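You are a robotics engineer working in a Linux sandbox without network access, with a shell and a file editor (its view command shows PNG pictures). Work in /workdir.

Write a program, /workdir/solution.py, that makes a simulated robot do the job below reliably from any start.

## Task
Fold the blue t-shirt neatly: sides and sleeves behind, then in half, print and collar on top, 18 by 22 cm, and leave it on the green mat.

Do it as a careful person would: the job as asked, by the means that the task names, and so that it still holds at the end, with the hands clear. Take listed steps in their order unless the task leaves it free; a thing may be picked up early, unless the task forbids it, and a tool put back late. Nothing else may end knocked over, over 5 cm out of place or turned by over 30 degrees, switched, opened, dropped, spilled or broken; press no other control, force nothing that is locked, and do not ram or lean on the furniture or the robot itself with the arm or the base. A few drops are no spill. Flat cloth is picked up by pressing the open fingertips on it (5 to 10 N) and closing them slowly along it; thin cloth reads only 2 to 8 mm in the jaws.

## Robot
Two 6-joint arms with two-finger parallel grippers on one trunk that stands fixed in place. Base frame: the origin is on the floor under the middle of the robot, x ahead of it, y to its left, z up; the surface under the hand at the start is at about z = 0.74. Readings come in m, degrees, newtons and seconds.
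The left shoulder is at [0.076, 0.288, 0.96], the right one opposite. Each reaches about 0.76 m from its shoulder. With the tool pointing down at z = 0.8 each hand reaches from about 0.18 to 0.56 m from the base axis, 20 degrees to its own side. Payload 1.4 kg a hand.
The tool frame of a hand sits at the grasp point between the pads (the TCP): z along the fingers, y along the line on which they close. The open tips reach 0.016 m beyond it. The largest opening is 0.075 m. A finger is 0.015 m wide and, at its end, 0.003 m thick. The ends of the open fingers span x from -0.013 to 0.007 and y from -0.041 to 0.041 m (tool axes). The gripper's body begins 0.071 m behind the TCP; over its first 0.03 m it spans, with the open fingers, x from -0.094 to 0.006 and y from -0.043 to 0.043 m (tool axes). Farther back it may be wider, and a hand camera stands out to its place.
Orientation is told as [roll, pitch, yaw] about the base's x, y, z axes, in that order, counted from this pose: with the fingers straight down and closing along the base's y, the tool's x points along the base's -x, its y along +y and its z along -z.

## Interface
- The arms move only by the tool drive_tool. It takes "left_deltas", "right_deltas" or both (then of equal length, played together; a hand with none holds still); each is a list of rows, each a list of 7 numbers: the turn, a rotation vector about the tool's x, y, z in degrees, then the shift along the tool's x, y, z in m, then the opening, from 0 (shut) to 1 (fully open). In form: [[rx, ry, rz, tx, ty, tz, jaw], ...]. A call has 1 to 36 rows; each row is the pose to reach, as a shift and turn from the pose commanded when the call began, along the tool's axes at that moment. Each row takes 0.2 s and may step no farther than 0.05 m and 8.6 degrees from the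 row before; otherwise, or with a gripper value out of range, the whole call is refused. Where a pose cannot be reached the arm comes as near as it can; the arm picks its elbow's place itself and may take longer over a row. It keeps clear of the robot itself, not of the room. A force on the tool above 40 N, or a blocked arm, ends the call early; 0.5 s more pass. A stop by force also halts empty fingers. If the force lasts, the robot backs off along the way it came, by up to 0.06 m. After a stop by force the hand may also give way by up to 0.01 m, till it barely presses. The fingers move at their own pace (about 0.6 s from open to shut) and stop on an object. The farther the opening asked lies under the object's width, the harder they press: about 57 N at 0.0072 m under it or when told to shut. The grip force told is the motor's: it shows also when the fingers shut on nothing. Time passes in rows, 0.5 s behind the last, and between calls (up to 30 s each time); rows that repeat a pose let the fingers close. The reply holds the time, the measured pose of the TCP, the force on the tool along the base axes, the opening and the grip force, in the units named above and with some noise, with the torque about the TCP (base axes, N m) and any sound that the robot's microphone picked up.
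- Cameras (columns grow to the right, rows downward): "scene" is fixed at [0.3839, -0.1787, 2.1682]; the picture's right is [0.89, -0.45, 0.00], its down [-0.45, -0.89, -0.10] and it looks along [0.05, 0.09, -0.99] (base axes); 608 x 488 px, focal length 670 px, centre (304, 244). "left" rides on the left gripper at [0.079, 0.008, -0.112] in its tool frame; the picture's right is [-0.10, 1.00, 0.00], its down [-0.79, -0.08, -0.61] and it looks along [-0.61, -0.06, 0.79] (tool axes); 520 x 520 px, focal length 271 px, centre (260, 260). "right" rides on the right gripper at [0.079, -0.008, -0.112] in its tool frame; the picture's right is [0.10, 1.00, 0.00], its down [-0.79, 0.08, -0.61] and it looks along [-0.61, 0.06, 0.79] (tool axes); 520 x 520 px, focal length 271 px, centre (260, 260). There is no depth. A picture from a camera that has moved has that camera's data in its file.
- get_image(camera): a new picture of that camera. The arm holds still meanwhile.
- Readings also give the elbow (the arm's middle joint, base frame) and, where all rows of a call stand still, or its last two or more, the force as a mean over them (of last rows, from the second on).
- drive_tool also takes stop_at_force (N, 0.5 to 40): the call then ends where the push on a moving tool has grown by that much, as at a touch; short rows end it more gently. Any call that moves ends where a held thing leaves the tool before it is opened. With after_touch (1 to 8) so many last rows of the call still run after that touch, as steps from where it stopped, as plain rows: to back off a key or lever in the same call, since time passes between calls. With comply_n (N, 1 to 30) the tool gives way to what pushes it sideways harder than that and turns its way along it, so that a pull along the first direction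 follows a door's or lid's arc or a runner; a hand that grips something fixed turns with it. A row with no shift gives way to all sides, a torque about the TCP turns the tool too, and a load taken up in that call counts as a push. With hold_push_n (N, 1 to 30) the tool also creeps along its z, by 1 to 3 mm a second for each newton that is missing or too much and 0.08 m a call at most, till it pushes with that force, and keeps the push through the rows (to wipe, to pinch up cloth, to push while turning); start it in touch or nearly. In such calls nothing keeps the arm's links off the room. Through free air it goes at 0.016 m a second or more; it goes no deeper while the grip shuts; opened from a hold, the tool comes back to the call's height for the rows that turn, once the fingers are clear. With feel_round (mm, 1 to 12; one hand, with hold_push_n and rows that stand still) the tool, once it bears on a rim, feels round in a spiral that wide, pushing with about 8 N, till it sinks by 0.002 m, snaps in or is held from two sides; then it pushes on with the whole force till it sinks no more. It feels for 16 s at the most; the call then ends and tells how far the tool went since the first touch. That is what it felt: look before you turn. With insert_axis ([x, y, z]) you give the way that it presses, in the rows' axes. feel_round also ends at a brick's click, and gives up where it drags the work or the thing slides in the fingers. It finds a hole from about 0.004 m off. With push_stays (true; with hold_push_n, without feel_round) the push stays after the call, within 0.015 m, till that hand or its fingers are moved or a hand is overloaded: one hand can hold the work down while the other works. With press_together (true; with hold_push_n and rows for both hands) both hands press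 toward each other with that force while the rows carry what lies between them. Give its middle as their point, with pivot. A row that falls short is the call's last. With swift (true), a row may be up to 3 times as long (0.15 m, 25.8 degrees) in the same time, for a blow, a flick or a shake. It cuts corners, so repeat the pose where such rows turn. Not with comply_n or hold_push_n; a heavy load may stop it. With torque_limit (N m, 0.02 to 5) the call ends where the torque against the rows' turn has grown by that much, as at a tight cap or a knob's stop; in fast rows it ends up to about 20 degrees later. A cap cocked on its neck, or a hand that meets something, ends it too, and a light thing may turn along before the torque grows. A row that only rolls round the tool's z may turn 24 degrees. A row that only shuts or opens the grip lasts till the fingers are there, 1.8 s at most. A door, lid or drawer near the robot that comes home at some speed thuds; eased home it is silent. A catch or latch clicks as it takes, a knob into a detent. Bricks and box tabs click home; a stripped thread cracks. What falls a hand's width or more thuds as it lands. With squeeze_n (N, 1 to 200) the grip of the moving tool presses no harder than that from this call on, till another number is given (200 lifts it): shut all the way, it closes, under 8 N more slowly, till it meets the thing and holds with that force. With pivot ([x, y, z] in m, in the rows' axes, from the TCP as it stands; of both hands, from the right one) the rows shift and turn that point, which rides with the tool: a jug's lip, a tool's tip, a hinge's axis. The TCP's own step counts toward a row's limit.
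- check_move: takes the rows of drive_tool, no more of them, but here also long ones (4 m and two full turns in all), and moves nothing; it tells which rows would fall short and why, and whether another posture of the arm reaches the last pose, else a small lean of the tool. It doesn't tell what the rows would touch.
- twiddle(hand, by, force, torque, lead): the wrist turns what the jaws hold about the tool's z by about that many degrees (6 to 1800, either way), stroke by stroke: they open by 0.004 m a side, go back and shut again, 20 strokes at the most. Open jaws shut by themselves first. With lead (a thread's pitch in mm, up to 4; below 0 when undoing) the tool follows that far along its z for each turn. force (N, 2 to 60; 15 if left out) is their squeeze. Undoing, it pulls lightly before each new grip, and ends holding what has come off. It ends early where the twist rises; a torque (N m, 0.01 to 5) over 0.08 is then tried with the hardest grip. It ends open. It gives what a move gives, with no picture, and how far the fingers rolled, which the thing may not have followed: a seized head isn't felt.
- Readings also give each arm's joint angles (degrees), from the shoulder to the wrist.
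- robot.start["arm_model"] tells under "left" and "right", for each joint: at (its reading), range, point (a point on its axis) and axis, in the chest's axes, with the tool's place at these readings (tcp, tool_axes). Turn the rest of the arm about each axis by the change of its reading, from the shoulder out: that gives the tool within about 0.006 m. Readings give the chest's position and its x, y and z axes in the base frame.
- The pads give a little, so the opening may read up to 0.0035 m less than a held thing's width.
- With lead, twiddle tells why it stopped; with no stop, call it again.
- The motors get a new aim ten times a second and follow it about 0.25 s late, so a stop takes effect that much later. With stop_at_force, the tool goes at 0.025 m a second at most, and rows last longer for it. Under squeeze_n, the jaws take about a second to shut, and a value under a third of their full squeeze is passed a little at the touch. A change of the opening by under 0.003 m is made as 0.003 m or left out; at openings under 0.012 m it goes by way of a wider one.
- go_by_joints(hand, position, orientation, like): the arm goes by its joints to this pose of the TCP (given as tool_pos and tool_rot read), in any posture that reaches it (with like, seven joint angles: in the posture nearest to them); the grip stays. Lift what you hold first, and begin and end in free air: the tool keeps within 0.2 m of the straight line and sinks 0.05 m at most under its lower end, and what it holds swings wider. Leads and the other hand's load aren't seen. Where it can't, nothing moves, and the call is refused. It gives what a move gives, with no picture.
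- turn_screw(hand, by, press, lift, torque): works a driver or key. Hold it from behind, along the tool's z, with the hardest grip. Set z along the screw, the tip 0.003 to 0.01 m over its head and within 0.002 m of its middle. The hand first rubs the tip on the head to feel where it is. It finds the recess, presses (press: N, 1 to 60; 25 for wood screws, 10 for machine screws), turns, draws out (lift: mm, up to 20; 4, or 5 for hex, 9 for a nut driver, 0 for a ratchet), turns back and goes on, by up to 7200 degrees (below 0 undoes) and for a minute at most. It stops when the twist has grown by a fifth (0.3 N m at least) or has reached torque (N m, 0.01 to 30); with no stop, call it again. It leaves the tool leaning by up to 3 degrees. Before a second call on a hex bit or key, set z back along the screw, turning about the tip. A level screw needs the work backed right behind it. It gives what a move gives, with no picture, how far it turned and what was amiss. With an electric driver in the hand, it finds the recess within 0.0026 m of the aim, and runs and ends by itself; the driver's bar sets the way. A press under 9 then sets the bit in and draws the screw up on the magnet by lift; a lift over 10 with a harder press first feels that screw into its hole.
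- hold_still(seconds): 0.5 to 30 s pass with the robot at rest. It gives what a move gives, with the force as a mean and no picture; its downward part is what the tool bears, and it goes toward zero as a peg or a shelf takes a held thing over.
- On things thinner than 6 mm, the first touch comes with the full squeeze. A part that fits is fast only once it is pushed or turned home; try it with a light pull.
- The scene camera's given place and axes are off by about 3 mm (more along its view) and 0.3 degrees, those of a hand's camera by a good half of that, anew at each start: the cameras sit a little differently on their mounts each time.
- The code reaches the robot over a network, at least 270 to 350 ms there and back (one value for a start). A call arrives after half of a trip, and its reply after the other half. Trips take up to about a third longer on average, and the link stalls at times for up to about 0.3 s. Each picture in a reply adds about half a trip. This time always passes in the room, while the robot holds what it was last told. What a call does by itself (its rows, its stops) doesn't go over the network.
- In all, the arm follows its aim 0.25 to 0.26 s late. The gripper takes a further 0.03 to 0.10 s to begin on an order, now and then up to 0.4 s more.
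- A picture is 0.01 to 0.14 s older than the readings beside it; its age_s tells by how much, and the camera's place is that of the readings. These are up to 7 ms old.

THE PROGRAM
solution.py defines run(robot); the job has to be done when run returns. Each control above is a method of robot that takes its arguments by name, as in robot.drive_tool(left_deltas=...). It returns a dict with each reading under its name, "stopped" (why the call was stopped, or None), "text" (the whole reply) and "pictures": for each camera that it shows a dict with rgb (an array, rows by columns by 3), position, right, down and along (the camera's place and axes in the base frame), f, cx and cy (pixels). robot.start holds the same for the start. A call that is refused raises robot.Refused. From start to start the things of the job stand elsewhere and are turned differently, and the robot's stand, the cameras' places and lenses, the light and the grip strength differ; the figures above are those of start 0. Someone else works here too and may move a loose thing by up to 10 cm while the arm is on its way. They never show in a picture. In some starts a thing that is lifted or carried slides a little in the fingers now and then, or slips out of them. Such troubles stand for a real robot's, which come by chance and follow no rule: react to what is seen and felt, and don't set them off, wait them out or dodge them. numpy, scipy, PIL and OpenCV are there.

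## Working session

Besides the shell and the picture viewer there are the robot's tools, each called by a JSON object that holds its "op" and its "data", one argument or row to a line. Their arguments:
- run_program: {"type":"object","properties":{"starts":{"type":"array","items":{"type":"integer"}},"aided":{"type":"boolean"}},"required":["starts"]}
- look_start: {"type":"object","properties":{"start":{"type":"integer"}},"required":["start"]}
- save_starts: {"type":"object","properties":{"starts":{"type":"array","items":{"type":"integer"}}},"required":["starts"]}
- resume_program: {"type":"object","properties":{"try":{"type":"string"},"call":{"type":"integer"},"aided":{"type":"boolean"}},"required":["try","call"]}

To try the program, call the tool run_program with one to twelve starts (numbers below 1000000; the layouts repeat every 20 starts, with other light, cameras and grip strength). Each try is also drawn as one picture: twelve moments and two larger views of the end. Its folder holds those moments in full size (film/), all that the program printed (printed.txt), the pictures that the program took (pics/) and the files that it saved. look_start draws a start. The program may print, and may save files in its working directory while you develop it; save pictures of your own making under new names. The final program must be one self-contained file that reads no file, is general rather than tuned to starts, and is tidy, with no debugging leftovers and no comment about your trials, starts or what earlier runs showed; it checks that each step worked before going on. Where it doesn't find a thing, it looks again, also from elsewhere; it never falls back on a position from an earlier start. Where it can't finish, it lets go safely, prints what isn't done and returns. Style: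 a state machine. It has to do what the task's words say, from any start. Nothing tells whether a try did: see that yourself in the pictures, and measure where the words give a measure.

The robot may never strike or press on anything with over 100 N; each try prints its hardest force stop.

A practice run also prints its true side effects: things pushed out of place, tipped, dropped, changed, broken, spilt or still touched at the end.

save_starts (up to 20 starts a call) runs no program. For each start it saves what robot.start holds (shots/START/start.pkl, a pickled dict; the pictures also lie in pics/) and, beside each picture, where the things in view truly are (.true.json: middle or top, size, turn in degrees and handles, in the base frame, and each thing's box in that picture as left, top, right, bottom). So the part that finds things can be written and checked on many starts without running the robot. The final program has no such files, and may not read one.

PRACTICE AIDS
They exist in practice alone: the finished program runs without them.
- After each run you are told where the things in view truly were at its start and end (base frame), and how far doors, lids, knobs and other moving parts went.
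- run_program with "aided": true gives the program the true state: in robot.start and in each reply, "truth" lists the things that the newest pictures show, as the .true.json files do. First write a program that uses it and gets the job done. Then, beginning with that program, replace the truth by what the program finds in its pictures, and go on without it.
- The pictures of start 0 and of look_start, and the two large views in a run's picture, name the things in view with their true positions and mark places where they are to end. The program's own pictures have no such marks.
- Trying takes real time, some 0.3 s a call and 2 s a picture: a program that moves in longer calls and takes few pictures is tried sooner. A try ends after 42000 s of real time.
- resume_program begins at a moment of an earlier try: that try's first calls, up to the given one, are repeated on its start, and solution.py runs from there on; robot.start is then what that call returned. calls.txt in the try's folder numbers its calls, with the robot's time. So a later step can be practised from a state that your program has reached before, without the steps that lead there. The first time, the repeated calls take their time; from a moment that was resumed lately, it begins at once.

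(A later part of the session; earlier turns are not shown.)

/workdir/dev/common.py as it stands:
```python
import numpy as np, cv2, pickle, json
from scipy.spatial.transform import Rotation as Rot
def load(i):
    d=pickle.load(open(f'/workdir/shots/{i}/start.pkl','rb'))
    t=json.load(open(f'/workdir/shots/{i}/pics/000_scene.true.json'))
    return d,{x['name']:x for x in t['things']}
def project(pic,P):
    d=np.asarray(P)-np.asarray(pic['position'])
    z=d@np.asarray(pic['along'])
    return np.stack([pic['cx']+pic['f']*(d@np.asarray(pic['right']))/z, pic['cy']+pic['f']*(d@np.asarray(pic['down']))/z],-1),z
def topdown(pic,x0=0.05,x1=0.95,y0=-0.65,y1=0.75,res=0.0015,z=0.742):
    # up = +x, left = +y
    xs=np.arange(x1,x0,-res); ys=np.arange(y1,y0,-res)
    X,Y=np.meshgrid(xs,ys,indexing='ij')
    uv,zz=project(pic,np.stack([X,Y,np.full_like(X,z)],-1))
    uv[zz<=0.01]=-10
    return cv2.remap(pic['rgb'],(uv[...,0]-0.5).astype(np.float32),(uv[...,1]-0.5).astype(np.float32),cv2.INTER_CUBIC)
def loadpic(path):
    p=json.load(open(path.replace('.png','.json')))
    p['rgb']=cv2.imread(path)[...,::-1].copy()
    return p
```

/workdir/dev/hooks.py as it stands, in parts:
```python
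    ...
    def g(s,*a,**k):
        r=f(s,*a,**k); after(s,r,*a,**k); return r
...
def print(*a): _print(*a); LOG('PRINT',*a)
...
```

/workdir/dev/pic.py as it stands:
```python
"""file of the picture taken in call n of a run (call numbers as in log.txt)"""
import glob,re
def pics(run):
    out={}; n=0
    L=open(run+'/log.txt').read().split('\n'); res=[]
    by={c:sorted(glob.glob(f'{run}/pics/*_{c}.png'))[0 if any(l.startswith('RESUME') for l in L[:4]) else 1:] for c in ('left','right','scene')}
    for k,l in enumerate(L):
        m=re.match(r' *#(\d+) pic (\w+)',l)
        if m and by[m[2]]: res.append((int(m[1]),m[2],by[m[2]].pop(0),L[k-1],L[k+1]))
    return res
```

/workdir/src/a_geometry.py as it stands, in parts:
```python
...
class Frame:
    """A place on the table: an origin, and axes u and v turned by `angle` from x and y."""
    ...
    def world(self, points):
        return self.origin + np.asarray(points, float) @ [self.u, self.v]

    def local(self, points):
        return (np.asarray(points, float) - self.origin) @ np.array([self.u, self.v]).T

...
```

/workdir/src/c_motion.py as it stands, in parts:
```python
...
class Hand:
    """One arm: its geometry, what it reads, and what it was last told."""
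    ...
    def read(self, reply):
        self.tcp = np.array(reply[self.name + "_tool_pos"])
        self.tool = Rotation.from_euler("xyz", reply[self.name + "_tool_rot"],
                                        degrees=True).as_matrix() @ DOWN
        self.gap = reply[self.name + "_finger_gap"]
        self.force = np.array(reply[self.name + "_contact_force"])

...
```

View /tmp/s.png

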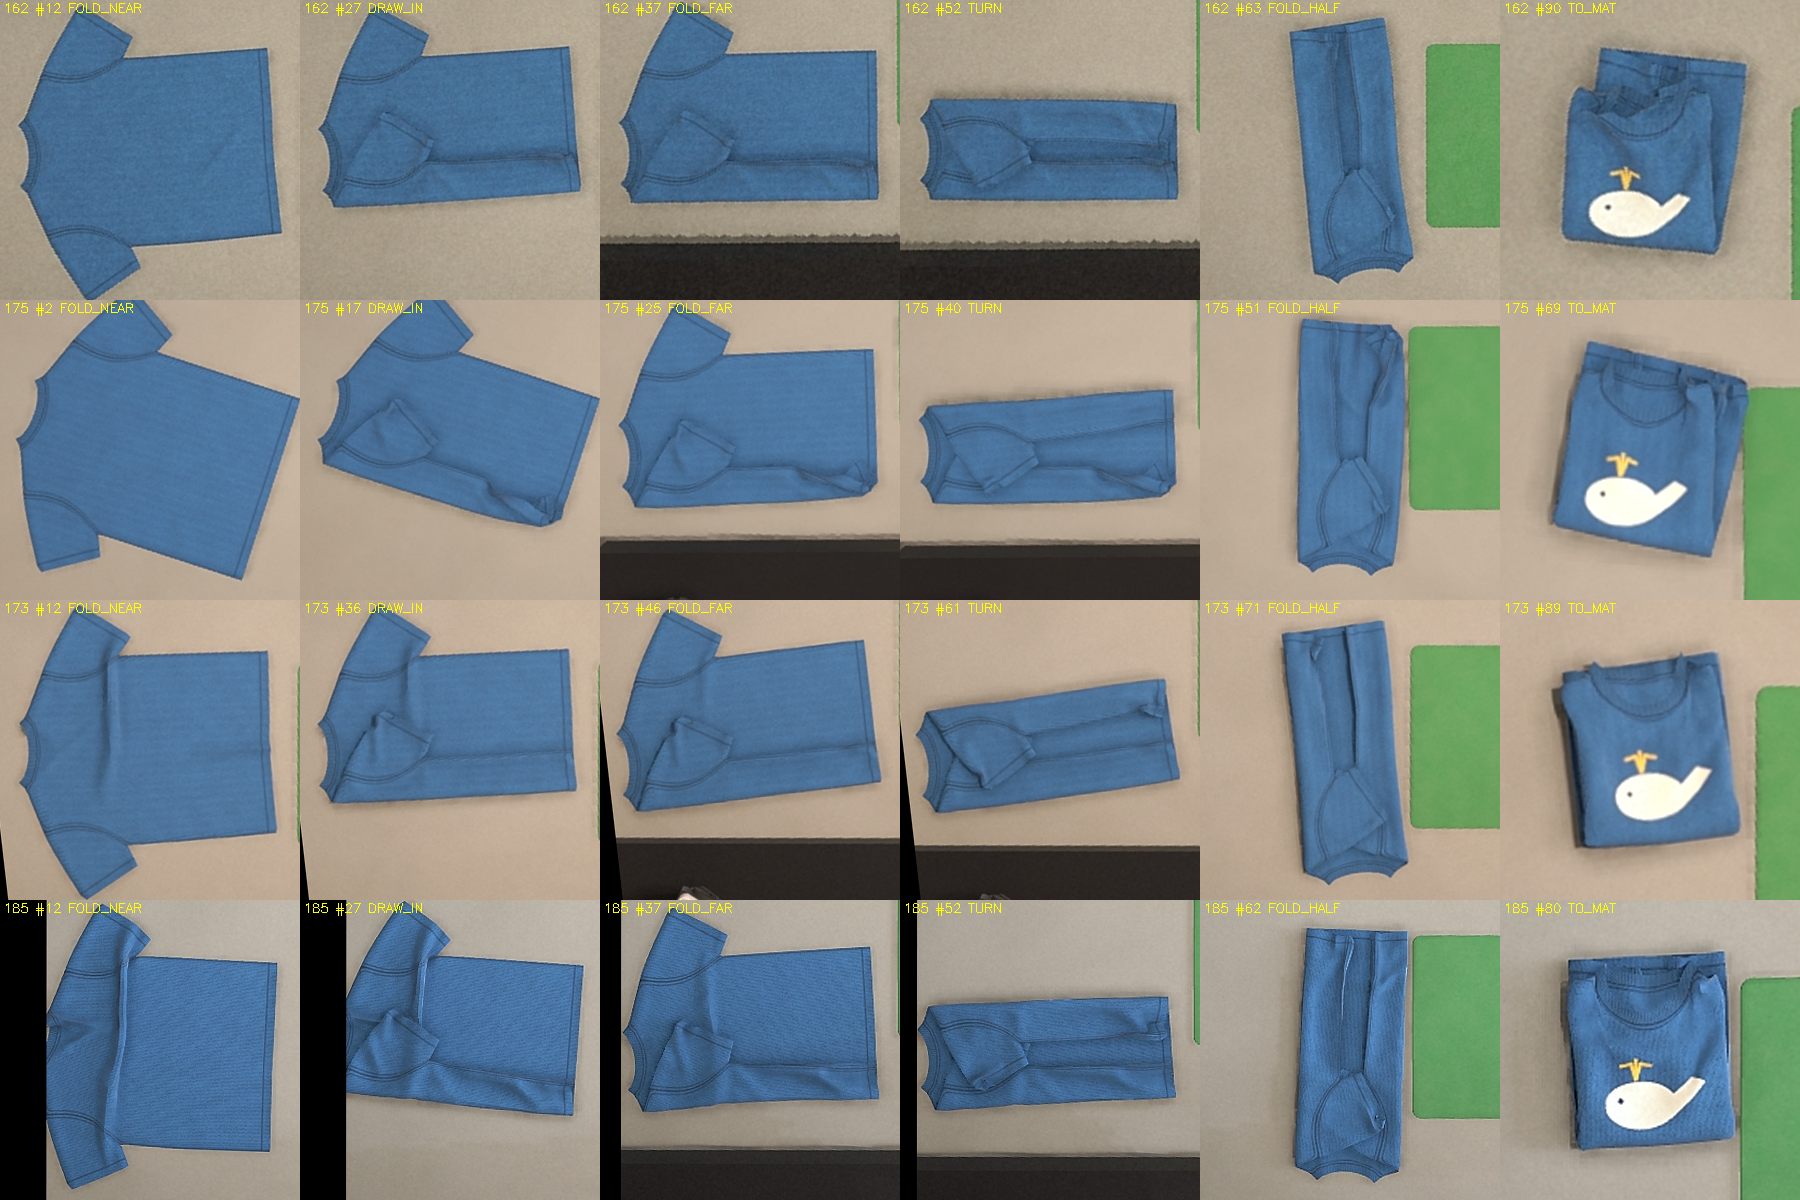

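```bash
cd /workdir && for s in 185 173 177; do sed -n 5,19p runs/018_start$s/log.txt | grep -v pic | cut -c1-210; done; python dev/stages.py /tmp/s.png SQUARE 2 300 3 runs/018_start1{62,65,73,74,77,79,85}
python - <<'E'
import glob,re,numpy as np,sys
for r in sorted(glob.glob('runs/01[678]*')):
    L=open(r+'/log.txt').read().split('\n')
    try: i=next(i for i,l in enumerate(L) if l.endswith('-> FOLD_HALF'))
    except StopIteration: continue
    w=L[i].split(); rel=[l.split() for l in L[i:] if 'RELEASE' in l and len(l.split())==5][0]; n=next(l for l in L[i+1:] if l.startswith('LOOK')).split()
    a=eval(rel[2]); print(r[5:8],r[-3:],w[1],w[2],'Rlean %.0f'%np.hypot(*a[4:6]),'Llean %.0f'%np.hypot(*eval(rel[1])[4:6]),'lag',np.round(1000*(np.array(eval(rel[4]))[:2]-a[:2])),'->',n[2],n[12])
E
```

```text
LOOK [0.484,0.087] 10.65 near [0.3,0.3] far [0.3,0.3] in 1 out 0.00405 size None mat [0.495,-0.205] -> SQUARE
SLIDE [0.502,0.426,0.743,100.647,0.,0.,0.05] [0.575,0.305,0.743,90.,0.,6.,0.05] [0.448,0.116,0.743,55.647,10.157,14.86,0.05] [0.465,0.01,0.743,45.,4.243,4.243,0.05]
   #3 t=10.2 rows=21 l:[0.5048,0.4259,0.8029][-0.3,2.1,100.7] F[0.5,0.8,2.0] g0.0493 r:[0.445,0.1131,0.8095][0.8,-23.5,57.1] F[-0.3,-0.2,2.0] g0.049 
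   #5 t=13.1 rows=7 l:[0.5039,0.4232,0.7603][0.6,2.3,101.3] F[-0.5,0.6,4.4] g0.0493 r:[0.4425,0.1105,0.7672][0.5,-22.0,57.6] F[-3.4,-3.2,4.8] g0.049 
   #6 t=14.9 rows=5 l:[0.5039,0.4232,0.7598][0.6,2.3,101.3] F[-0.2,0.8,5.7] g0.049 r:[0.4426,0.1107,0.767][0.5,-22.0,57.6] F[-6.7,-6.5,6.1] g0.049 
  pressed left [0.503,0.426,0.744,100.797,0.022,-0.129,0.049]
  pressed right [0.45,0.117,0.748,55.67,10.043,14.839,0.049]
   #7 t=19.0 rows=16 l:[0.5661,0.3061,0.7588][-0.4,-3.5,90.5] F[-15.3,0.8,5.9] g0.0493 r:[0.4478,0.0557,0.7641][4.8,-21.4,49.5] F[-2.7,7.2,6.3] g0.0483 
   #8 t=21.1 rows=6 l:[0.5727,0.2992,0.7588][-0.2,-3.8,90.3] F[-12.9,1.4,5.7] g0.0493 r:[0.4626,0.0185,0.765][7.0,-24.0,49.4] F[0.3,10.7,7.1] g0.0506 
   #9 t=22.6 rows=3 l:[0.5735,0.2993,0.7587][0.2,-3.8,90.2] F[-9.5,1.0,5.8] g0.0493 r:[0.4675,0.0017,0.764][4.9,-25.1,50.1] F[1.4,11.7,7.1] g0.0506 
   #10 t=25.2 rows=8 l:[0.5679,0.2997,0.7874][2.5,-3.7,90.1] F[-2.7,0.1,-2.3] g0.0493 r:[0.4782,0.0117,0.7926][1.0,-10.4,46.6] F[6.1,3.9,-1.9] g0.0512 
   #11 t=30.1 rows=20 l:[0.2003,0.5268,0.9872][-1.7,0.3,45.7] F[-1.1,-3.3,-1.6] g0.0403 r:[0.2002,-0.5208,0.9693][0.9,-4.1,-43.3] F[-0.9,3.7,-2.3] g0.039 
LOOK [0.475,0.016] -4.071 near [0.3,0.3] far [0.3,0.3] in 0.6526 out 0.01699 size None mat [0.495,-0.205] -> FOLD_NEAR
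LOOK [0.446,0.101] 2.395 near [0.3,0.3] far [0.3,0.3] in 1 out 0.002981 size None mat [0.498,-0.197] -> SQUARE
SLIDE [0.512,0.434,0.743,2.395,5.995,0.251,0.05] [0.575,0.311,0.743,-0.,12.,-0.,0.05] [0.474,0.137,0.743,47.395,20.308,22.081,0.05] [0.525,0.016,0.743,45.,16.971,16.971,0.05]
   #3 t=10.1 rows=22 l:[0.5088,0.4347,0.8008][0.6,-3.0,1.7] F[0.9,0.8,1.4] g0.049 r:[0.4707,0.1305,0.8026][0.1,-30.2,46.1] F[0.8,0.1,2.1] g0.0493 
   #5 t=12.9 rows=7 l:[0.5068,0.4324,0.7586][0.3,-2.2,1.1] F[-5.5,-1.5,2.8] g0.049 r:[0.4731,0.1319,0.762][-0.3,-30.5,46.5] F[-5.3,-4.9,6.0] g0.0493 
   #6 t=14.8 rows=5 l:[0.5067,0.4327,0.7581][0.3,-2.1,1.1] F[-5.0,-1.2,6.8] g0.049 r:[0.4754,0.1359,0.7616][-0.3,-31.2,46.6] F[-6.1,-6.6,4.9] g0.0493 
  pressed left [0.511,0.433,0.743,2.475,5.777,0.151,0.049]
  pressed right [0.482,0.145,0.751,47.288,21.679,23.52,0.049]
   #7 t=18.9 rows=16 l:[0.5648,0.3184,0.7566][1.8,-10.9,-1.3] F[-8.3,2.0,4.9] g0.049 r:[0.5302,0.0396,0.7587][0.0,-32.6,45.7] F[2.5,5.3,7.4] g0.0493 
   #8 t=20.6 rows=4 l:[0.5701,0.3098,0.7567][1.8,-11.1,-1.3] F[-7.7,1.4,5.4] g0.049 r:[0.5303,0.0131,0.7576][-0.3,-34.5,45.5] F[1.8,3.9,9.1] g0.0493 
   #9 t=22.0 rows=3 l:[0.5701,0.3094,0.7565][1.8,-11.1,-1.3] F[0.5,1.7,5.4] g0.049 r:[0.5255,0.009,0.7573][-0.8,-36.0,45.6] F[2.6,3.4,6.7] g0.0493 
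   #10 t=24.5 rows=8 l:[0.5674,0.315,0.7887][1.6,-7.1,-0.9] F[4.0,0.1,-3.1] g0.049 r:[0.5355,0.0181,0.7641][0.5,-22.0,44.3] F[-10.7,-6.7,-0.1] g0.0493 
   #11 t=29.4 rows=20 l:[0.1985,0.5258,0.9849][0.6,3.1,43.7] F[-1.9,-5.6,-2.5] g0.0403 r:[0.1991,-0.5269,0.9845][-0.5,0.6,-45.6] F[-3.3,7.6,-4.6] g0.0403 
LOOK [0.511,-0.021] 1.656 near [0.3,0.3] far [0.3,0.3] in 0.747 out 0.002226 size None mat [0.498,-0.197] -> FOLD_NEAR
LOOK [0.384,0.124] -7.163 near [0.3,0.3] far [0.3,0.3] in 1 out 0.002781 size None mat [0.505,-0.2] -> SQUARE
SLIDE [0.504,0.441,0.743,82.837,0.,0.,0.05] [0.575,0.31,0.743,90.,0.,0.,0.05] [0.418,0.155,0.743,37.837,23.693,18.403,0.05] [0.525,0.015,0.743,45.,16.971,16.971,0.05]
   #3 t=10.5 rows=22 l:[0.5054,0.4401,0.7998][-2.0,0.5,88.0] F[6.3,3.0,0.2] g0.0491 r:[0.4096,0.1579,0.7941][-1.2,-26.2,41.3] F[-0.3,-1.3,1.0] g0.0486 
   #5 t=13.4 rows=7 l:[0.5048,0.4393,0.7585][-1.2,0.7,87.9] F[3.2,1.8,2.6] g0.0491 r:[0.4099,0.1557,0.7568][-1.3,-26.9,42.0] F[-1.6,-1.8,3.8] g0.0486 
   #6 t=15.3 rows=5 l:[0.5049,0.4391,0.7579][-1.2,0.7,87.9] F[-0.8,0.2,6.1] g0.0491 r:[0.4136,0.159,0.7569][-1.4,-27.6,42.1] F[0.5,-0.3,4.5] g0.0486 
  pressed left [0.505,0.442,0.742,82.716,0.004,0.025,0.049]
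  pressed right [0.424,0.161,0.751,37.968,24.973,20.034,0.049]
   #7 t=20.4 rows=21 l:[0.5662,0.3123,0.7581][-2.4,0.8,95.1] F[-7.8,0.8,6.8] g0.0491 r:[0.5234,0.0303,0.7541][0.0,-27.1,48.8] F[-7.4,-2.4,6.6] g0.0486 
   #8 t=21.9 rows=3 l:[0.5726,0.3071,0.7578][-1.8,0.9,95.0] F[-6.7,0.6,5.9] g0.0491 r:[0.5254,0.019,0.752][-0.3,-29.2,49.0] F[7.8,7.4,7.2] g0.0486 
   #9 t=23.4 rows=3 l:[0.5742,0.3062,0.7578][-1.7,0.9,95.0] F[-8.0,0.4,5.5] g0.0491 r:[0.522,0.0141,0.7514][-0.6,-30.3,49.0] F[5.1,4.5,6.3] g0.0486 
   #10 t=25.7 rows=7 l:[0.5685,0.3061,0.79][0.8,1.0,95.0] F[-7.2,0.3,-1.7] g0.0491 r:[0.5303,0.0205,0.7663][1.0,-19.7,48.0] F[-6.3,-4.7,-0.6] g0.0486 
   #11 t=30.6 rows=20 l:[0.1987,0.5268,0.9845][-0.5,-1.2,50.6] F[-1.6,-4.1,-3.1] g0.04 r:[0.1991,-0.5278,0.9875][1.8,3.5,-42.0] F[-2.0,4.9,-2.2] g0.0395 
LOOK [0.526,-0.02] 4.903 near [0.3,0.3] far [0.3,0.3] in 0.7009 out 0.005249 size None mat [0.505,-0.2] -> FOLD_NEAR
016 123 [0.689,0.001] 92.02 Rlean 34 Llean 34 lag [12.  3.] -> 90 [0.182,0.208]
016 126 [0.696,0.068] 94.26 Rlean 42 Llean 34 lag [12.  0.] -> 92.34 [0.191,0.213]
016 127 [0.678,0.002] 89.26 Rlean 32 Llean 33 lag [7. 3.] -> 87.27 [0.191,0.213]
016 129 [0.677,0.007] 90.83 Rlean 35 Llean 36 lag [10. -3.] -> 91.45 [0.184,0.214]
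016 130 [0.704,0.07] 92.27 Rlean 30 Llean 42 lag [1. 0.] -> 95.71 [0.201,0.224]
016 132 [0.718,0.036] 95.37 Rlean 47 Llean 35 lag [2. 3.] -> 94.4 [0.194,0.209]
016 134 [0.716,0.074] 93.71 Rlean 43 Llean 36 lag [ 9. -3.] -> 90 [0.186,0.206]
016 135 [0.671,0.031] 85.75 Rlean 31 Llean 32 lag [2. 1.] -> 79.22 [0.197,0.226]
016 138 [0.699,0.051] 94.76 Rlean 44 Llean 33 lag [12.  1.] -> 96.95 [0.187,0.224]
016 139 [0.691,0.003] 90.5 Rlean 38 Llean 35 lag [12. -4.] -> 90.82 [0.182,0.209]
017 140 [0.693,0.002] 87.1 Rlean 35 Llean 35 lag [12. -3.] -> 87.85 [0.181,0.214]
017 141 [0.693,0.002] 87.98 Rlean 35 Llean 35 lag [ 9. -2.] -> 85.76 [0.185,0.213]
017 142 [0.698,0.092] 97.92 Rlean 47 Llean 30 lag [13. -4.] -> 96.34 [0.194,0.219]
017 144 [0.693,0.017] 92.4 Rlean 38 Llean 33 lag [16. -5.] -> 94.4 [0.178,0.211]
017 148 [0.702,0.079] 98.88 Rlean 42 Llean 33 lag [ 9. -4.] -> 97.77 [0.172,0.211]
017 151 [0.676,0.004] 91.12 Rlean 36 Llean 33 lag [15. -4.] -> 87.88 [0.179,0.219]
017 153 [0.703,0.068] 95.57 Rlean 46 Llean 34 lag [ 9. -3.] -> 101.6 [0.189,0.212]
017 156 [0.68,0.008] 93.6 Rlean 38 Llean 32 lag [11. -2.] -> 93.01 [0.181,0.214]
017 157 [0.698,0.07] 96.7 Rlean 49 Llean 31 lag [11.  0.] -> 100.3 [0.191,0.217]
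018 162 [0.69,0.099] 96.51 Rlean 49 Llean 34 lag [23.  1.] -> 83.66 [0.196,0.219]
018 163 [0.688,0.005] 90.31 Rlean 34 Llean 33 lag [10. -4.] -> 90 [0.178,0.21]
018 165 [0.669,0.021] 88.83 Rlean 35 Llean 31 lag [-1. -3.] -> 89.22 [0.184,0.212]
018 166 [0.69,0.056] 93.76 Rlean 39 Llean 34 lag [ 7. -4.] -> 93.58 [0.186,0.212]
018 170 [0.707,0.086] 93.74 Rlean 46 Llean 34 lag [ 6. -7.] -> 90 [0.19,0.216]
018 173 [0.694,0.063] 94.09 Rlean 44 Llean 33 lag [10.  0.] -> 97.35 [0.183,0.211]
018 174 [0.671,0.031] 89.39 Rlean 36 Llean 31 lag [9. 0.] -> 90 [0.178,0.214]
018 175 [0.664,0.022] 85.75 Rlean 35 Llean 34 lag [-2. -7.] -> 77.66 [0.197,0.213]
018 177 [0.698,0.09] 96.28 Rlean 51 Llean 31 lag [17.  1.] -> 95.71 [0.192,0.212]
018 179 [0.677,-0.001] 90.51 Rlean 34 Llean 32 lag [11. -5.] -> 90 [0.184,0.216]
018 185 [0.674,0.039] 88.8 Rlean 37 Llean 32 lag [ 3. -6.] -> 93.42 [0.183,0.218]
```

View /tmp/s.png

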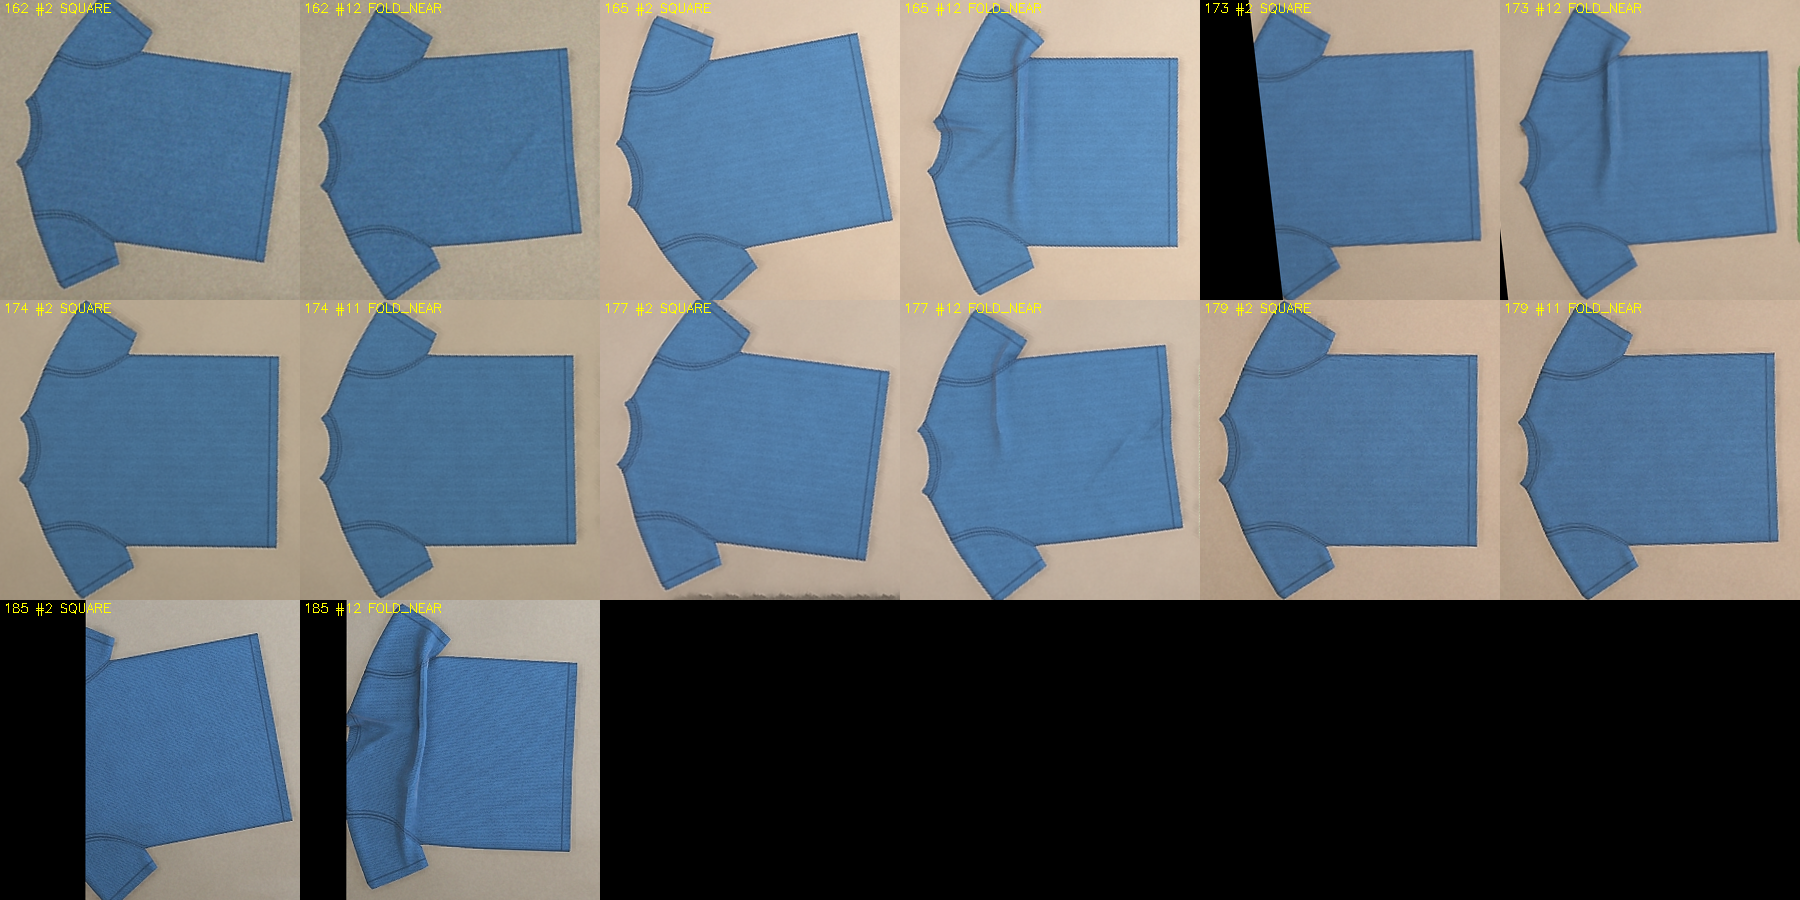

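```bash
cd /workdir && python - <<'E'
import glob,re,numpy as np
exec(''.join(open(f'src/{f}.py').read() for f in ('a_geometry','b_vision','c_motion')))
import sys; sys.path.insert(0,'dev')
from common import load
st=load(0)[0]; H={n[0]:Hand(n,st) for n in ('left','right')}
I=lambda x:(np.asarray(x)*1000).round().astype(int)
for r in sorted(glob.glob('runs/01[678]*')):
    L=open(r+'/log.txt').read().split('\n')
    for h,c in zip(H.values(),[eval(l.split()[2]) for l in L if l.startswith('cal')]): h.wrist_error=np.radians(c)
    i=next((i for i,l in enumerate(L) if l.startswith('LOOK') and l.endswith('TURN')),None)
    if i is None: continue
    j=next(k for k in range(i+1,len(L)) if L[k].startswith('LOOK'))
    f0,f1=[Frame(eval(L[k].split()[1]),float(L[k].split()[2])) for k in (i,j)]
    S=[np.array(eval(x)) for x in [l for l in L[i:j] if l.startswith('SLIDE')][-1].split()[1:]]
    p=max(k for k in range(i,j) if 'pressed' in L[k]); P=[np.array(eval(L[k].split()[2]))[:2] for k in (p-1,p)]
    for l in L[p+1:j-3]:
        for m in re.finditer(r'([lr]):(\[[^]]*\])(\[[^]]*\]) F(\[[^]]*\]) g([\d.]+)',l):
            h=H[m[1]]; h.read({h.name+'_tool_pos':eval(m[2]),h.name+'_tool_rot':eval(m[3]),h.name+'_finger_gap':float(m[5]),h.name+'_contact_force':eval(m[4])})
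    a,b=H['l'].measured,H['r'].measured
    print(r[-3:],'a0 %.0f'%f0.angle,'Rgoal',I(S[3][:2]),S[3][3:6].round(),'meas-goal',I(b[:2]-S[3][:2]),b[4:6].round(),'cloth-goal R',I(f1.world(f0.local(S[2][:2]))-S[3][:2]),'L',I(f1.world(f0.local(S[0][:2]))-S[1][:2]),'a1 %.0f'%f1.angle,'calR',np.degrees(H['r'].wrist_error).round(1), 'F',H['r'].force)
E
```

```text
123 a0 -3 Rgoal [553 -20] [45. 17. 17.] meas-goal [9 3] [24. 22.] cloth-goal R [ 7 -4] L [  5 -12] a1 92 calR [0.3 0.  2.8] F [3.8 3.3 5.4]
126 a0 3 Rgoal [553  27] [45. 21. 21.] meas-goal [10  2] [29. 28.] cloth-goal R [15 12] L [12 -7] a1 94 calR [-0.2  0.7 -0.5] F [2.6 3.2 5.1]
127 a0 -1 Rgoal [553 -20] [45. 17. 17.] meas-goal [9 6] [22. 20.] cloth-goal R [-6  4] L [-5  6] a1 89 calR [1.3 1.9 0.4] F [1.4 2.5 6.6]
129 a0 -1 Rgoal [553 -20] [45. 17. 17.] meas-goal [6 7] [21. 20.] cloth-goal R [-6  5] L [-7  1] a1 91 calR [ 0.9 -1.1 -3.6] F [5.4 5.1 6.2]
130 a0 -1 Rgoal [553  24] [45. 21. 21.] meas-goal [9 4] [28. 28.] cloth-goal R [21 20] L [20 11] a1 92 calR [-0.9  1.5  1.7] F [5.4 5.2 5.2]
132 a0 -2 Rgoal [553 -20] [45. 21. 21.] meas-goal [10  2] [29. 27.] cloth-goal R [37 24] L [34  0] a1 95 calR [-3.9  1.3 -0.9] F [3.5 4.2 5.9]
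134 a0 1 Rgoal [553  31] [45. 21. 21.] meas-goal [9 3] [29. 28.] cloth-goal R [34 14] L [33 -2] a1 94 calR [0.9 0.5 1.3] F [0.4 1.5 7.1]
135 a0 -1 Rgoal [553  27] [45. 17. 17.] meas-goal [9 4] [23. 23.] cloth-goal R [-13  -6] L [-10  13] a1 86 calR [ 4.8 -0.   0.8] F [4.3 4.5 5.2]
138 a0 -2 Rgoal [553  12] [45. 21. 21.] meas-goal [10  2] [28. 28.] cloth-goal R [18  9] L [ 15 -12] a1 95 calR [-1.9  1.1 -1.9] F [1.8 3.4 6.9]
139 a0 -3 Rgoal [553 -20] [45. 17. 17.] meas-goal [7 5] [22. 19.] cloth-goal R [8 2] L [ 7 -1] a1 90 calR [-0.7  0.5 -1.8] F [-0.8  1.5  5.3]
140 a0 -3 Rgoal [553 -20] [45. 17. 17.] meas-goal [6 6] [21. 20.] cloth-goal R [9 9] L [12 21] a1 87 calR [-0.7  1.  -2.8] F [5.5 4.6 5.1]
141 a0 -1 Rgoal [553 -20] [45. 17. 17.] meas-goal [7 6] [22. 20.] cloth-goal R [10  7] L [11 16] a1 88 calR [ 1.1  0.4 -5.3] F [6.1 4.2 4.9]
142 a0 -2 Rgoal [553  28] [45. 21. 21.] meas-goal [9 2] [28. 27.] cloth-goal R [20 27] L [16 -8] a1 98 calR [-4.4 -0.3  5. ] F [4.9 5.1 4.7]
144 a0 -2 Rgoal [553 -20] [45. 17. 17.] meas-goal [7 7] [22. 20.] cloth-goal R [11 11] L [10  1] a1 92 calR [-1.3  1.4 -1.4] F [5.5 5.2 4.9]
148 a0 -1 Rgoal [553  21] [45. 21. 21.] meas-goal [12  3] [29. 28.] cloth-goal R [24 18] L [ 20 -21] a1 99 calR [ 0.4  0.4 -3.2] F [2.5 3.6 6.9]
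151 a0 -3 Rgoal [553 -20] [45. 17. 17.] meas-goal [9 6] [23. 22.] cloth-goal R [-7  1] L [-8 -4] a1 91 calR [ 0.4 -0.7  3.8] F [0.8 1.9 5.7]
153 a0 6 Rgoal [553  19] [45. 21. 21.] meas-goal [10  3] [29. 28.] cloth-goal R [22 17] L [20 -8] a1 96 calR [-0.8 -0.4 -0.8] F [3.5 3.8 5.7]
156 a0 -2 Rgoal [553 -20] [45. 17. 17.] meas-goal [5 7] [21. 20.] cloth-goal R [-1  0] L [ -4 -16] a1 94 calR [-2.5  0.4  1.2] F [-0.9  1.6  5.5]
157 a0 -4 Rgoal [553  14] [45. 21. 21.] meas-goal [11  4] [29. 27.] cloth-goal R [18 21] L [15 -9] a1 97 calR [-4.4  0.8  3.6] F [1.  1.2 5.1]
162 a0 -0 Rgoal [553  26] [45. 21. 21.] meas-goal [6 2] [27. 27.] cloth-goal R [10 38] L [ 7 10] a1 97 calR [-3.6 -0.5  5.1] F [-1.7  1.7  6.4]
163 a0 -2 Rgoal [553 -20] [45. 17. 17.] meas-goal [6 2] [23. 22.] cloth-goal R [5 3] L [5 3] a1 90 calR [0.4 0.1 2.7] F [-1.7  2.7  7.3]
165 a0 7 Rgoal [553  15] [45. 17. 17.] meas-goal [8 3] [23. 23.] cloth-goal R [-15 -11] L [-14  -6] a1 89 calR [3.6 1.5 1.2] F [3.6 4.5 6. ]
166 a0 3 Rgoal [553  20] [45. 21. 21.] meas-goal [6 2] [28. 28.] cloth-goal R [8 7] L [ 6 -9] a1 94 calR [-0.2  0.4 -0.2] F [4.6 5.2 5.8]
170 a0 2 Rgoal [553  26] [45. 21. 21.] meas-goal [9 5] [28. 28.] cloth-goal R [26 32] L [24 16] a1 94 calR [-1.2  1.5  1.6] F [1.4 1.9 6. ]
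173 a0 7 Rgoal [553  23] [45. 21. 21.] meas-goal [8 4] [27. 27.] cloth-goal R [13 11] L [10 -7] a1 94 calR [-0.8 -0.7 -0.6] F [0.8 3.8 5.4]
174 a0 -0 Rgoal [553  13] [45. 17. 17.] meas-goal [-3  7] [21. 20.] cloth-goal R [-12  -1] L [-12   3] a1 89 calR [1.2 0.9 1.9] F [-8.6 -2.7  6.5]
175 a0 0 Rgoal [553  27] [45. 17. 17.] meas-goal [6 3] [23. 23.] cloth-goal R [-20 -15] L [-16   4] a1 86 calR [ 5.  -0.4  0.4] F [6.5 6.6 5.9]
177 a0 -1 Rgoal [553  26] [45. 21. 21.] meas-goal [6 3] [27. 26.] cloth-goal R [17 29] L [15  2] a1 96 calR [-4.3  1.   3.2] F [-2.4  0.8  6.3]
179 a0 -3 Rgoal [553 -20] [45. 17. 17.] meas-goal [5 6] [20. 20.] cloth-goal R [-6 -3] L [-6 -4] a1 91 calR [ 0.1  0.2 -1.8] F [3.8 4.7 6.3]
185 a0 4 Rgoal [553  26] [45. 17. 17.] meas-goal [8 3] [23. 22.] cloth-goal R [-10  -4] L [-9  0] a1 89 calR [3.8 1.8 1.5] F [5.2 5.9 5.8]
```

```bash
cd /workdir && ls runs/018_start162/pics | grep png | tail -22 | tr '\n' ' '; grep -n "pic" runs/018_start162/log.txt | tail -16 | tr '\n' ' '; python - <<'E'
import sys; sys.path.insert(0,'/workdir/dev')
from common import *
from pic import pics
P={c:f for c,cam,f,_,_ in pics('runs/018_start162')}
T=[]
for c in (63,90):
    im=topdown(loadpic(P[c]),0.22,0.74,-0.16,0.36,0.001,0.747)[:520,:520]; T.append(im)
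R=[loadpic(P[c])['rgb'] for c in (77,80)]
S=[loadpic(P[c])['rgb'] for c in (84,85,66,67)]
T=[cv2.resize(x,(450,450)) for x in T+R+S]
cv2.imwrite('/tmp/s.png',np.vstack([np.hstack(T[:4]),np.hstack(T[4:])])[...,::-1])
E
```

```text
050_scene.png 051_left.png 052_right.png 056_left.png 057_right.png 066_scene.png 068_scene.png 079_scene.png 081_scene.png 082_left.png 083_right.png 086_left.png 087_right.png 094_right.png 098_right.png 103_left.png 104_right.png 110_scene.png 112_scene.png 113_right.png 116_right.png 125_scene.png 86:   #54 pic scene 97:   #63 pic scene 100:   #65 pic scene 101:   #66 pic left 103:   #67 pic right 109:   #70 pic left 111:   #71 pic right 121:   #77 pic right 126:   #80 pic right 132:   #84 pic left 134:   #85 pic right 141:   #90 pic scene 145:   #92 pic scene 146:   #93 pic right 151:   #96 pic right 162:   #104 pic scene 
```

View /tmp/s.png

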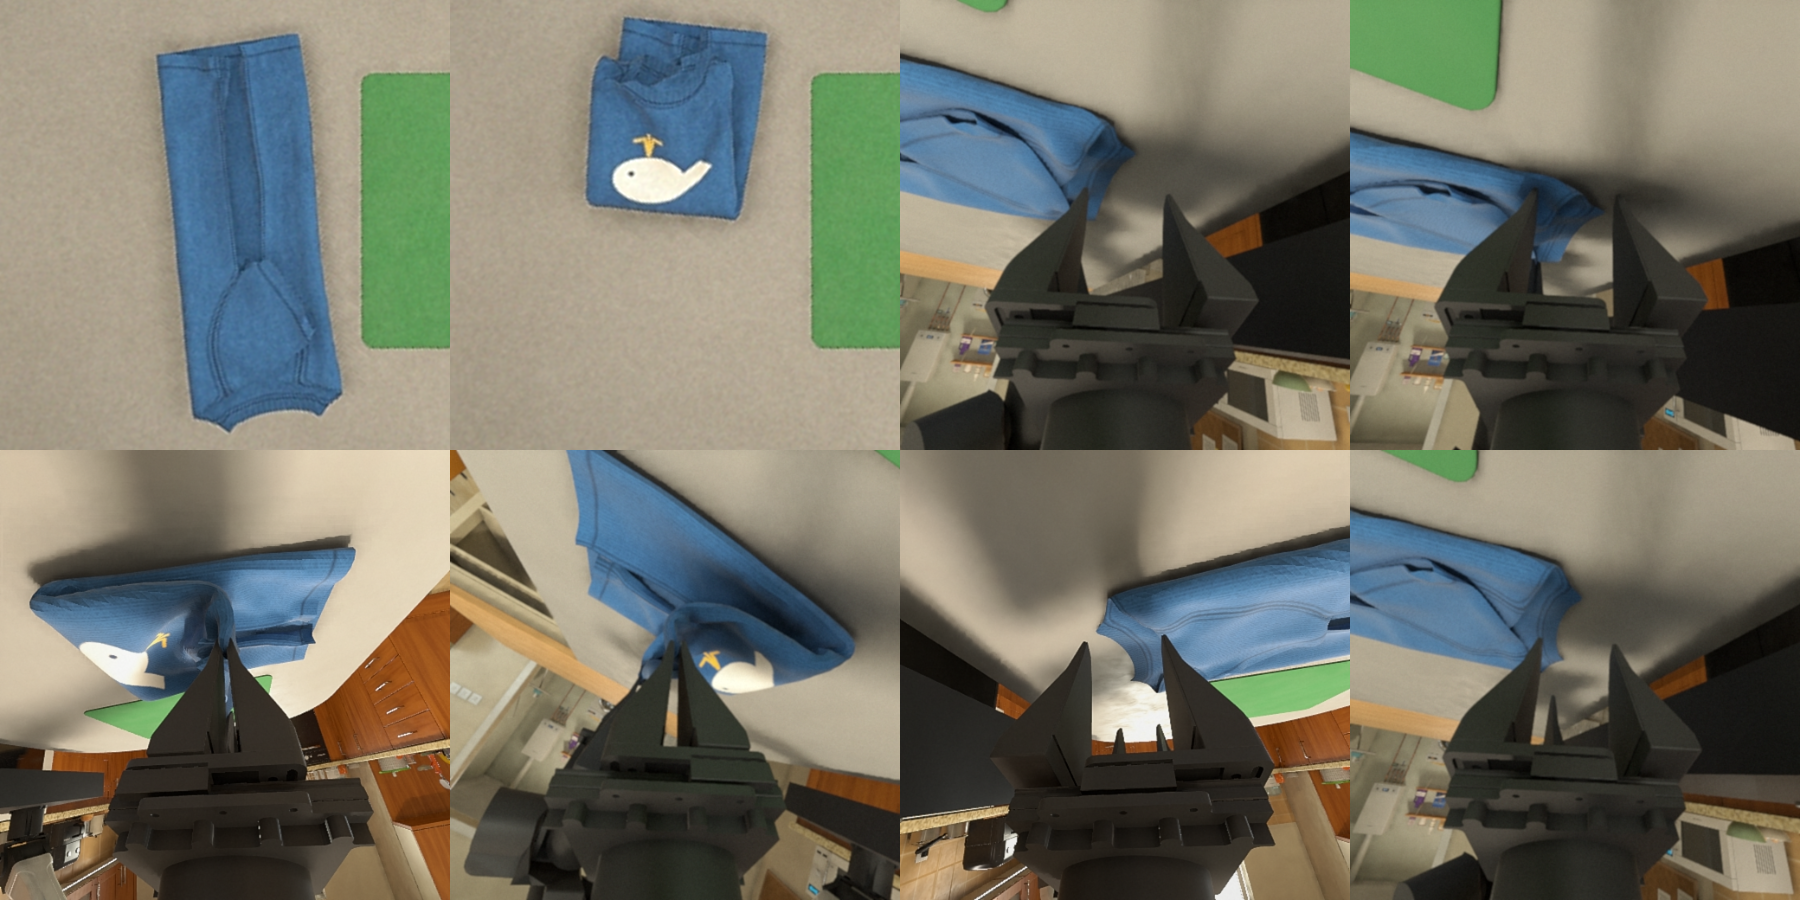

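```bash
cd /workdir && ls && wc -l src/*.py && cat src/a_geometry.py
```

```text
dev
pics
runs
shots
solution.py
src
start0
  122 src/a_geometry.py
  188 src/b_vision.py
  414 src/c_motion.py
  458 src/d_job.py
 1182 total
"""Fold the blue t-shirt to 18 x 22 cm, print and collar on top, and leave it on the green mat."""
import collections
import contextlib
import enum
import itertools
import re

import cv2
import numpy as np
from scipy.ndimage import map_coordinates
from scipy.optimize import least_squares
from scipy.spatial.transform import Rotation

TABLE_Z = 0.74
CLOTH_Z = 0.743
WIDTH, LENGTH = 0.18, 0.22

# The flat shirt's outline: u across, v from the middle of the hem to the collar.
HALF_OUTLINE = np.array([(0.1655, 0), (0.1665, 0.262), (0.204, 0.249), (0.258, 0.338),
                         (0.238, 0.354), (0.152, 0.402), (0.076, 0.431), (0.054, 0.447),
                         (0.03, 0.435), (0, 0.432)])
SHIRT = np.vstack([HALF_OUTLINE, (HALF_OUTLINE * [-1, 1])[-2::-1]])
SIDE_LENGTH = 0.42


class Trouble(Exception):
    """A step did not go as it should."""


class Slip(Trouble):
    """Cloth has slid out from between the fingers."""


# ---------------------------------------------------------------- plane geometry

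def unit(vector):
    return np.asarray(vector, float) / np.linalg.norm(vector)


def heading(degrees):
    return np.array([np.cos(np.radians(degrees)), np.sin(np.radians(degrees))])


def bearing(vector):
    return np.degrees(np.arctan2(vector[1], vector[0]))


def wrap(degrees):
    return (degrees + 180) % 360 - 180


class Frame:
    """A place on the table: an origin, and axes u and v turned by `angle` from x and y."""

    def __init__(self, origin, angle):
        self.origin, self.angle = np.array(origin, float), float(angle)
        self.u, self.v = heading(angle), heading(angle + 90)

    def world(self, points):
        return self.origin + np.asarray(points, float) @ [self.u, self.v]

    def local(self, points):
        return (np.asarray(points, float) - self.origin) @ np.array([self.u, self.v]).T

    @staticmethod
    def through(local, world, angle):
        """The frame of that angle which has its point `local` at `world`."""
        return Frame(np.asarray(world) - Frame((0, 0), angle).world(local), angle)

    def toward(self, goal, share, pivot):
        """The frame a share of the way to a goal, its point `pivot` going straight."""
        place = (1 - share) * self.world(pivot) + share * goal.world(pivot)
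        return Frame.through(pivot, place, self.angle + share * wrap(goal.angle - self.angle))


def rectangle(width, length):
    return np.array([(1, -1), (1, 1), (-1, 1), (-1, -1)]) * [width / 2, length / 2]


def folded_in(outline, side, at_hem, at_shoulder):
    """An outline with one side folded in, along a line so far from the middle at its two ends."""
    kept = []
    for a, b in zip(outline, np.roll(outline, -1, 0)):
        over_a, over_b = (side * u - at_hem - (at_shoulder - at_hem) * v / SIDE_LENGTH
                          for u, v in (a, b))
        if over_a <= 0:
            kept.append(a)
        if over_a * over_b < 0:
            kept.append(a + (b - a) * over_a / (over_a - over_b))
    return np.array(kept)


def with_creases(creases):
    """The shirt's outline with its sides folded in; `creases` has two distances a side."""
    outline = SHIRT
    for side, crease in creases.items():
        outline = folded_in(outline, side, *crease)
    return outline


def distance_outside(points, polygon):
    """Signed distances of points from an anticlockwise polygon, negative inside."""
    sides = np.roll(polygon, -1, 0) - polygon
    offsets = points[:, None] - polygon
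    along = np.clip((offsets * sides).sum(-1) / (sides ** 2).sum(-1), 0, 1)
    distance = np.linalg.norm(offsets - along[..., None] * sides, axis=-1).min(1)
    spans = (offsets[..., 1] >= 0) != (offsets[..., 1] >= sides[:, 1])
    left = (sides[:, 0] * offsets[..., 1] - sides[:, 1] * offsets[..., 0]) * sides[:, 1] > 0
    return np.where((spans & left).sum(1) % 2, -distance, distance)


def robust_fit(misfit, spread, scales=(8, 3, 1)):
    """The parameters that make misfit() small, outliers aside; `spread` is their expected size."""
    def residuals(x, scale):
        r = misfit(x * spread) / scale
        return np.r_[0.4 * scale * np.sign(r) * np.sqrt(np.log1p(r ** 2)), x]

    x = np.zeros(len(spread))
    for scale in scales:
        x = least_squares(residuals, x, args=(scale,), max_nfev=25).x
    return x * spread
```

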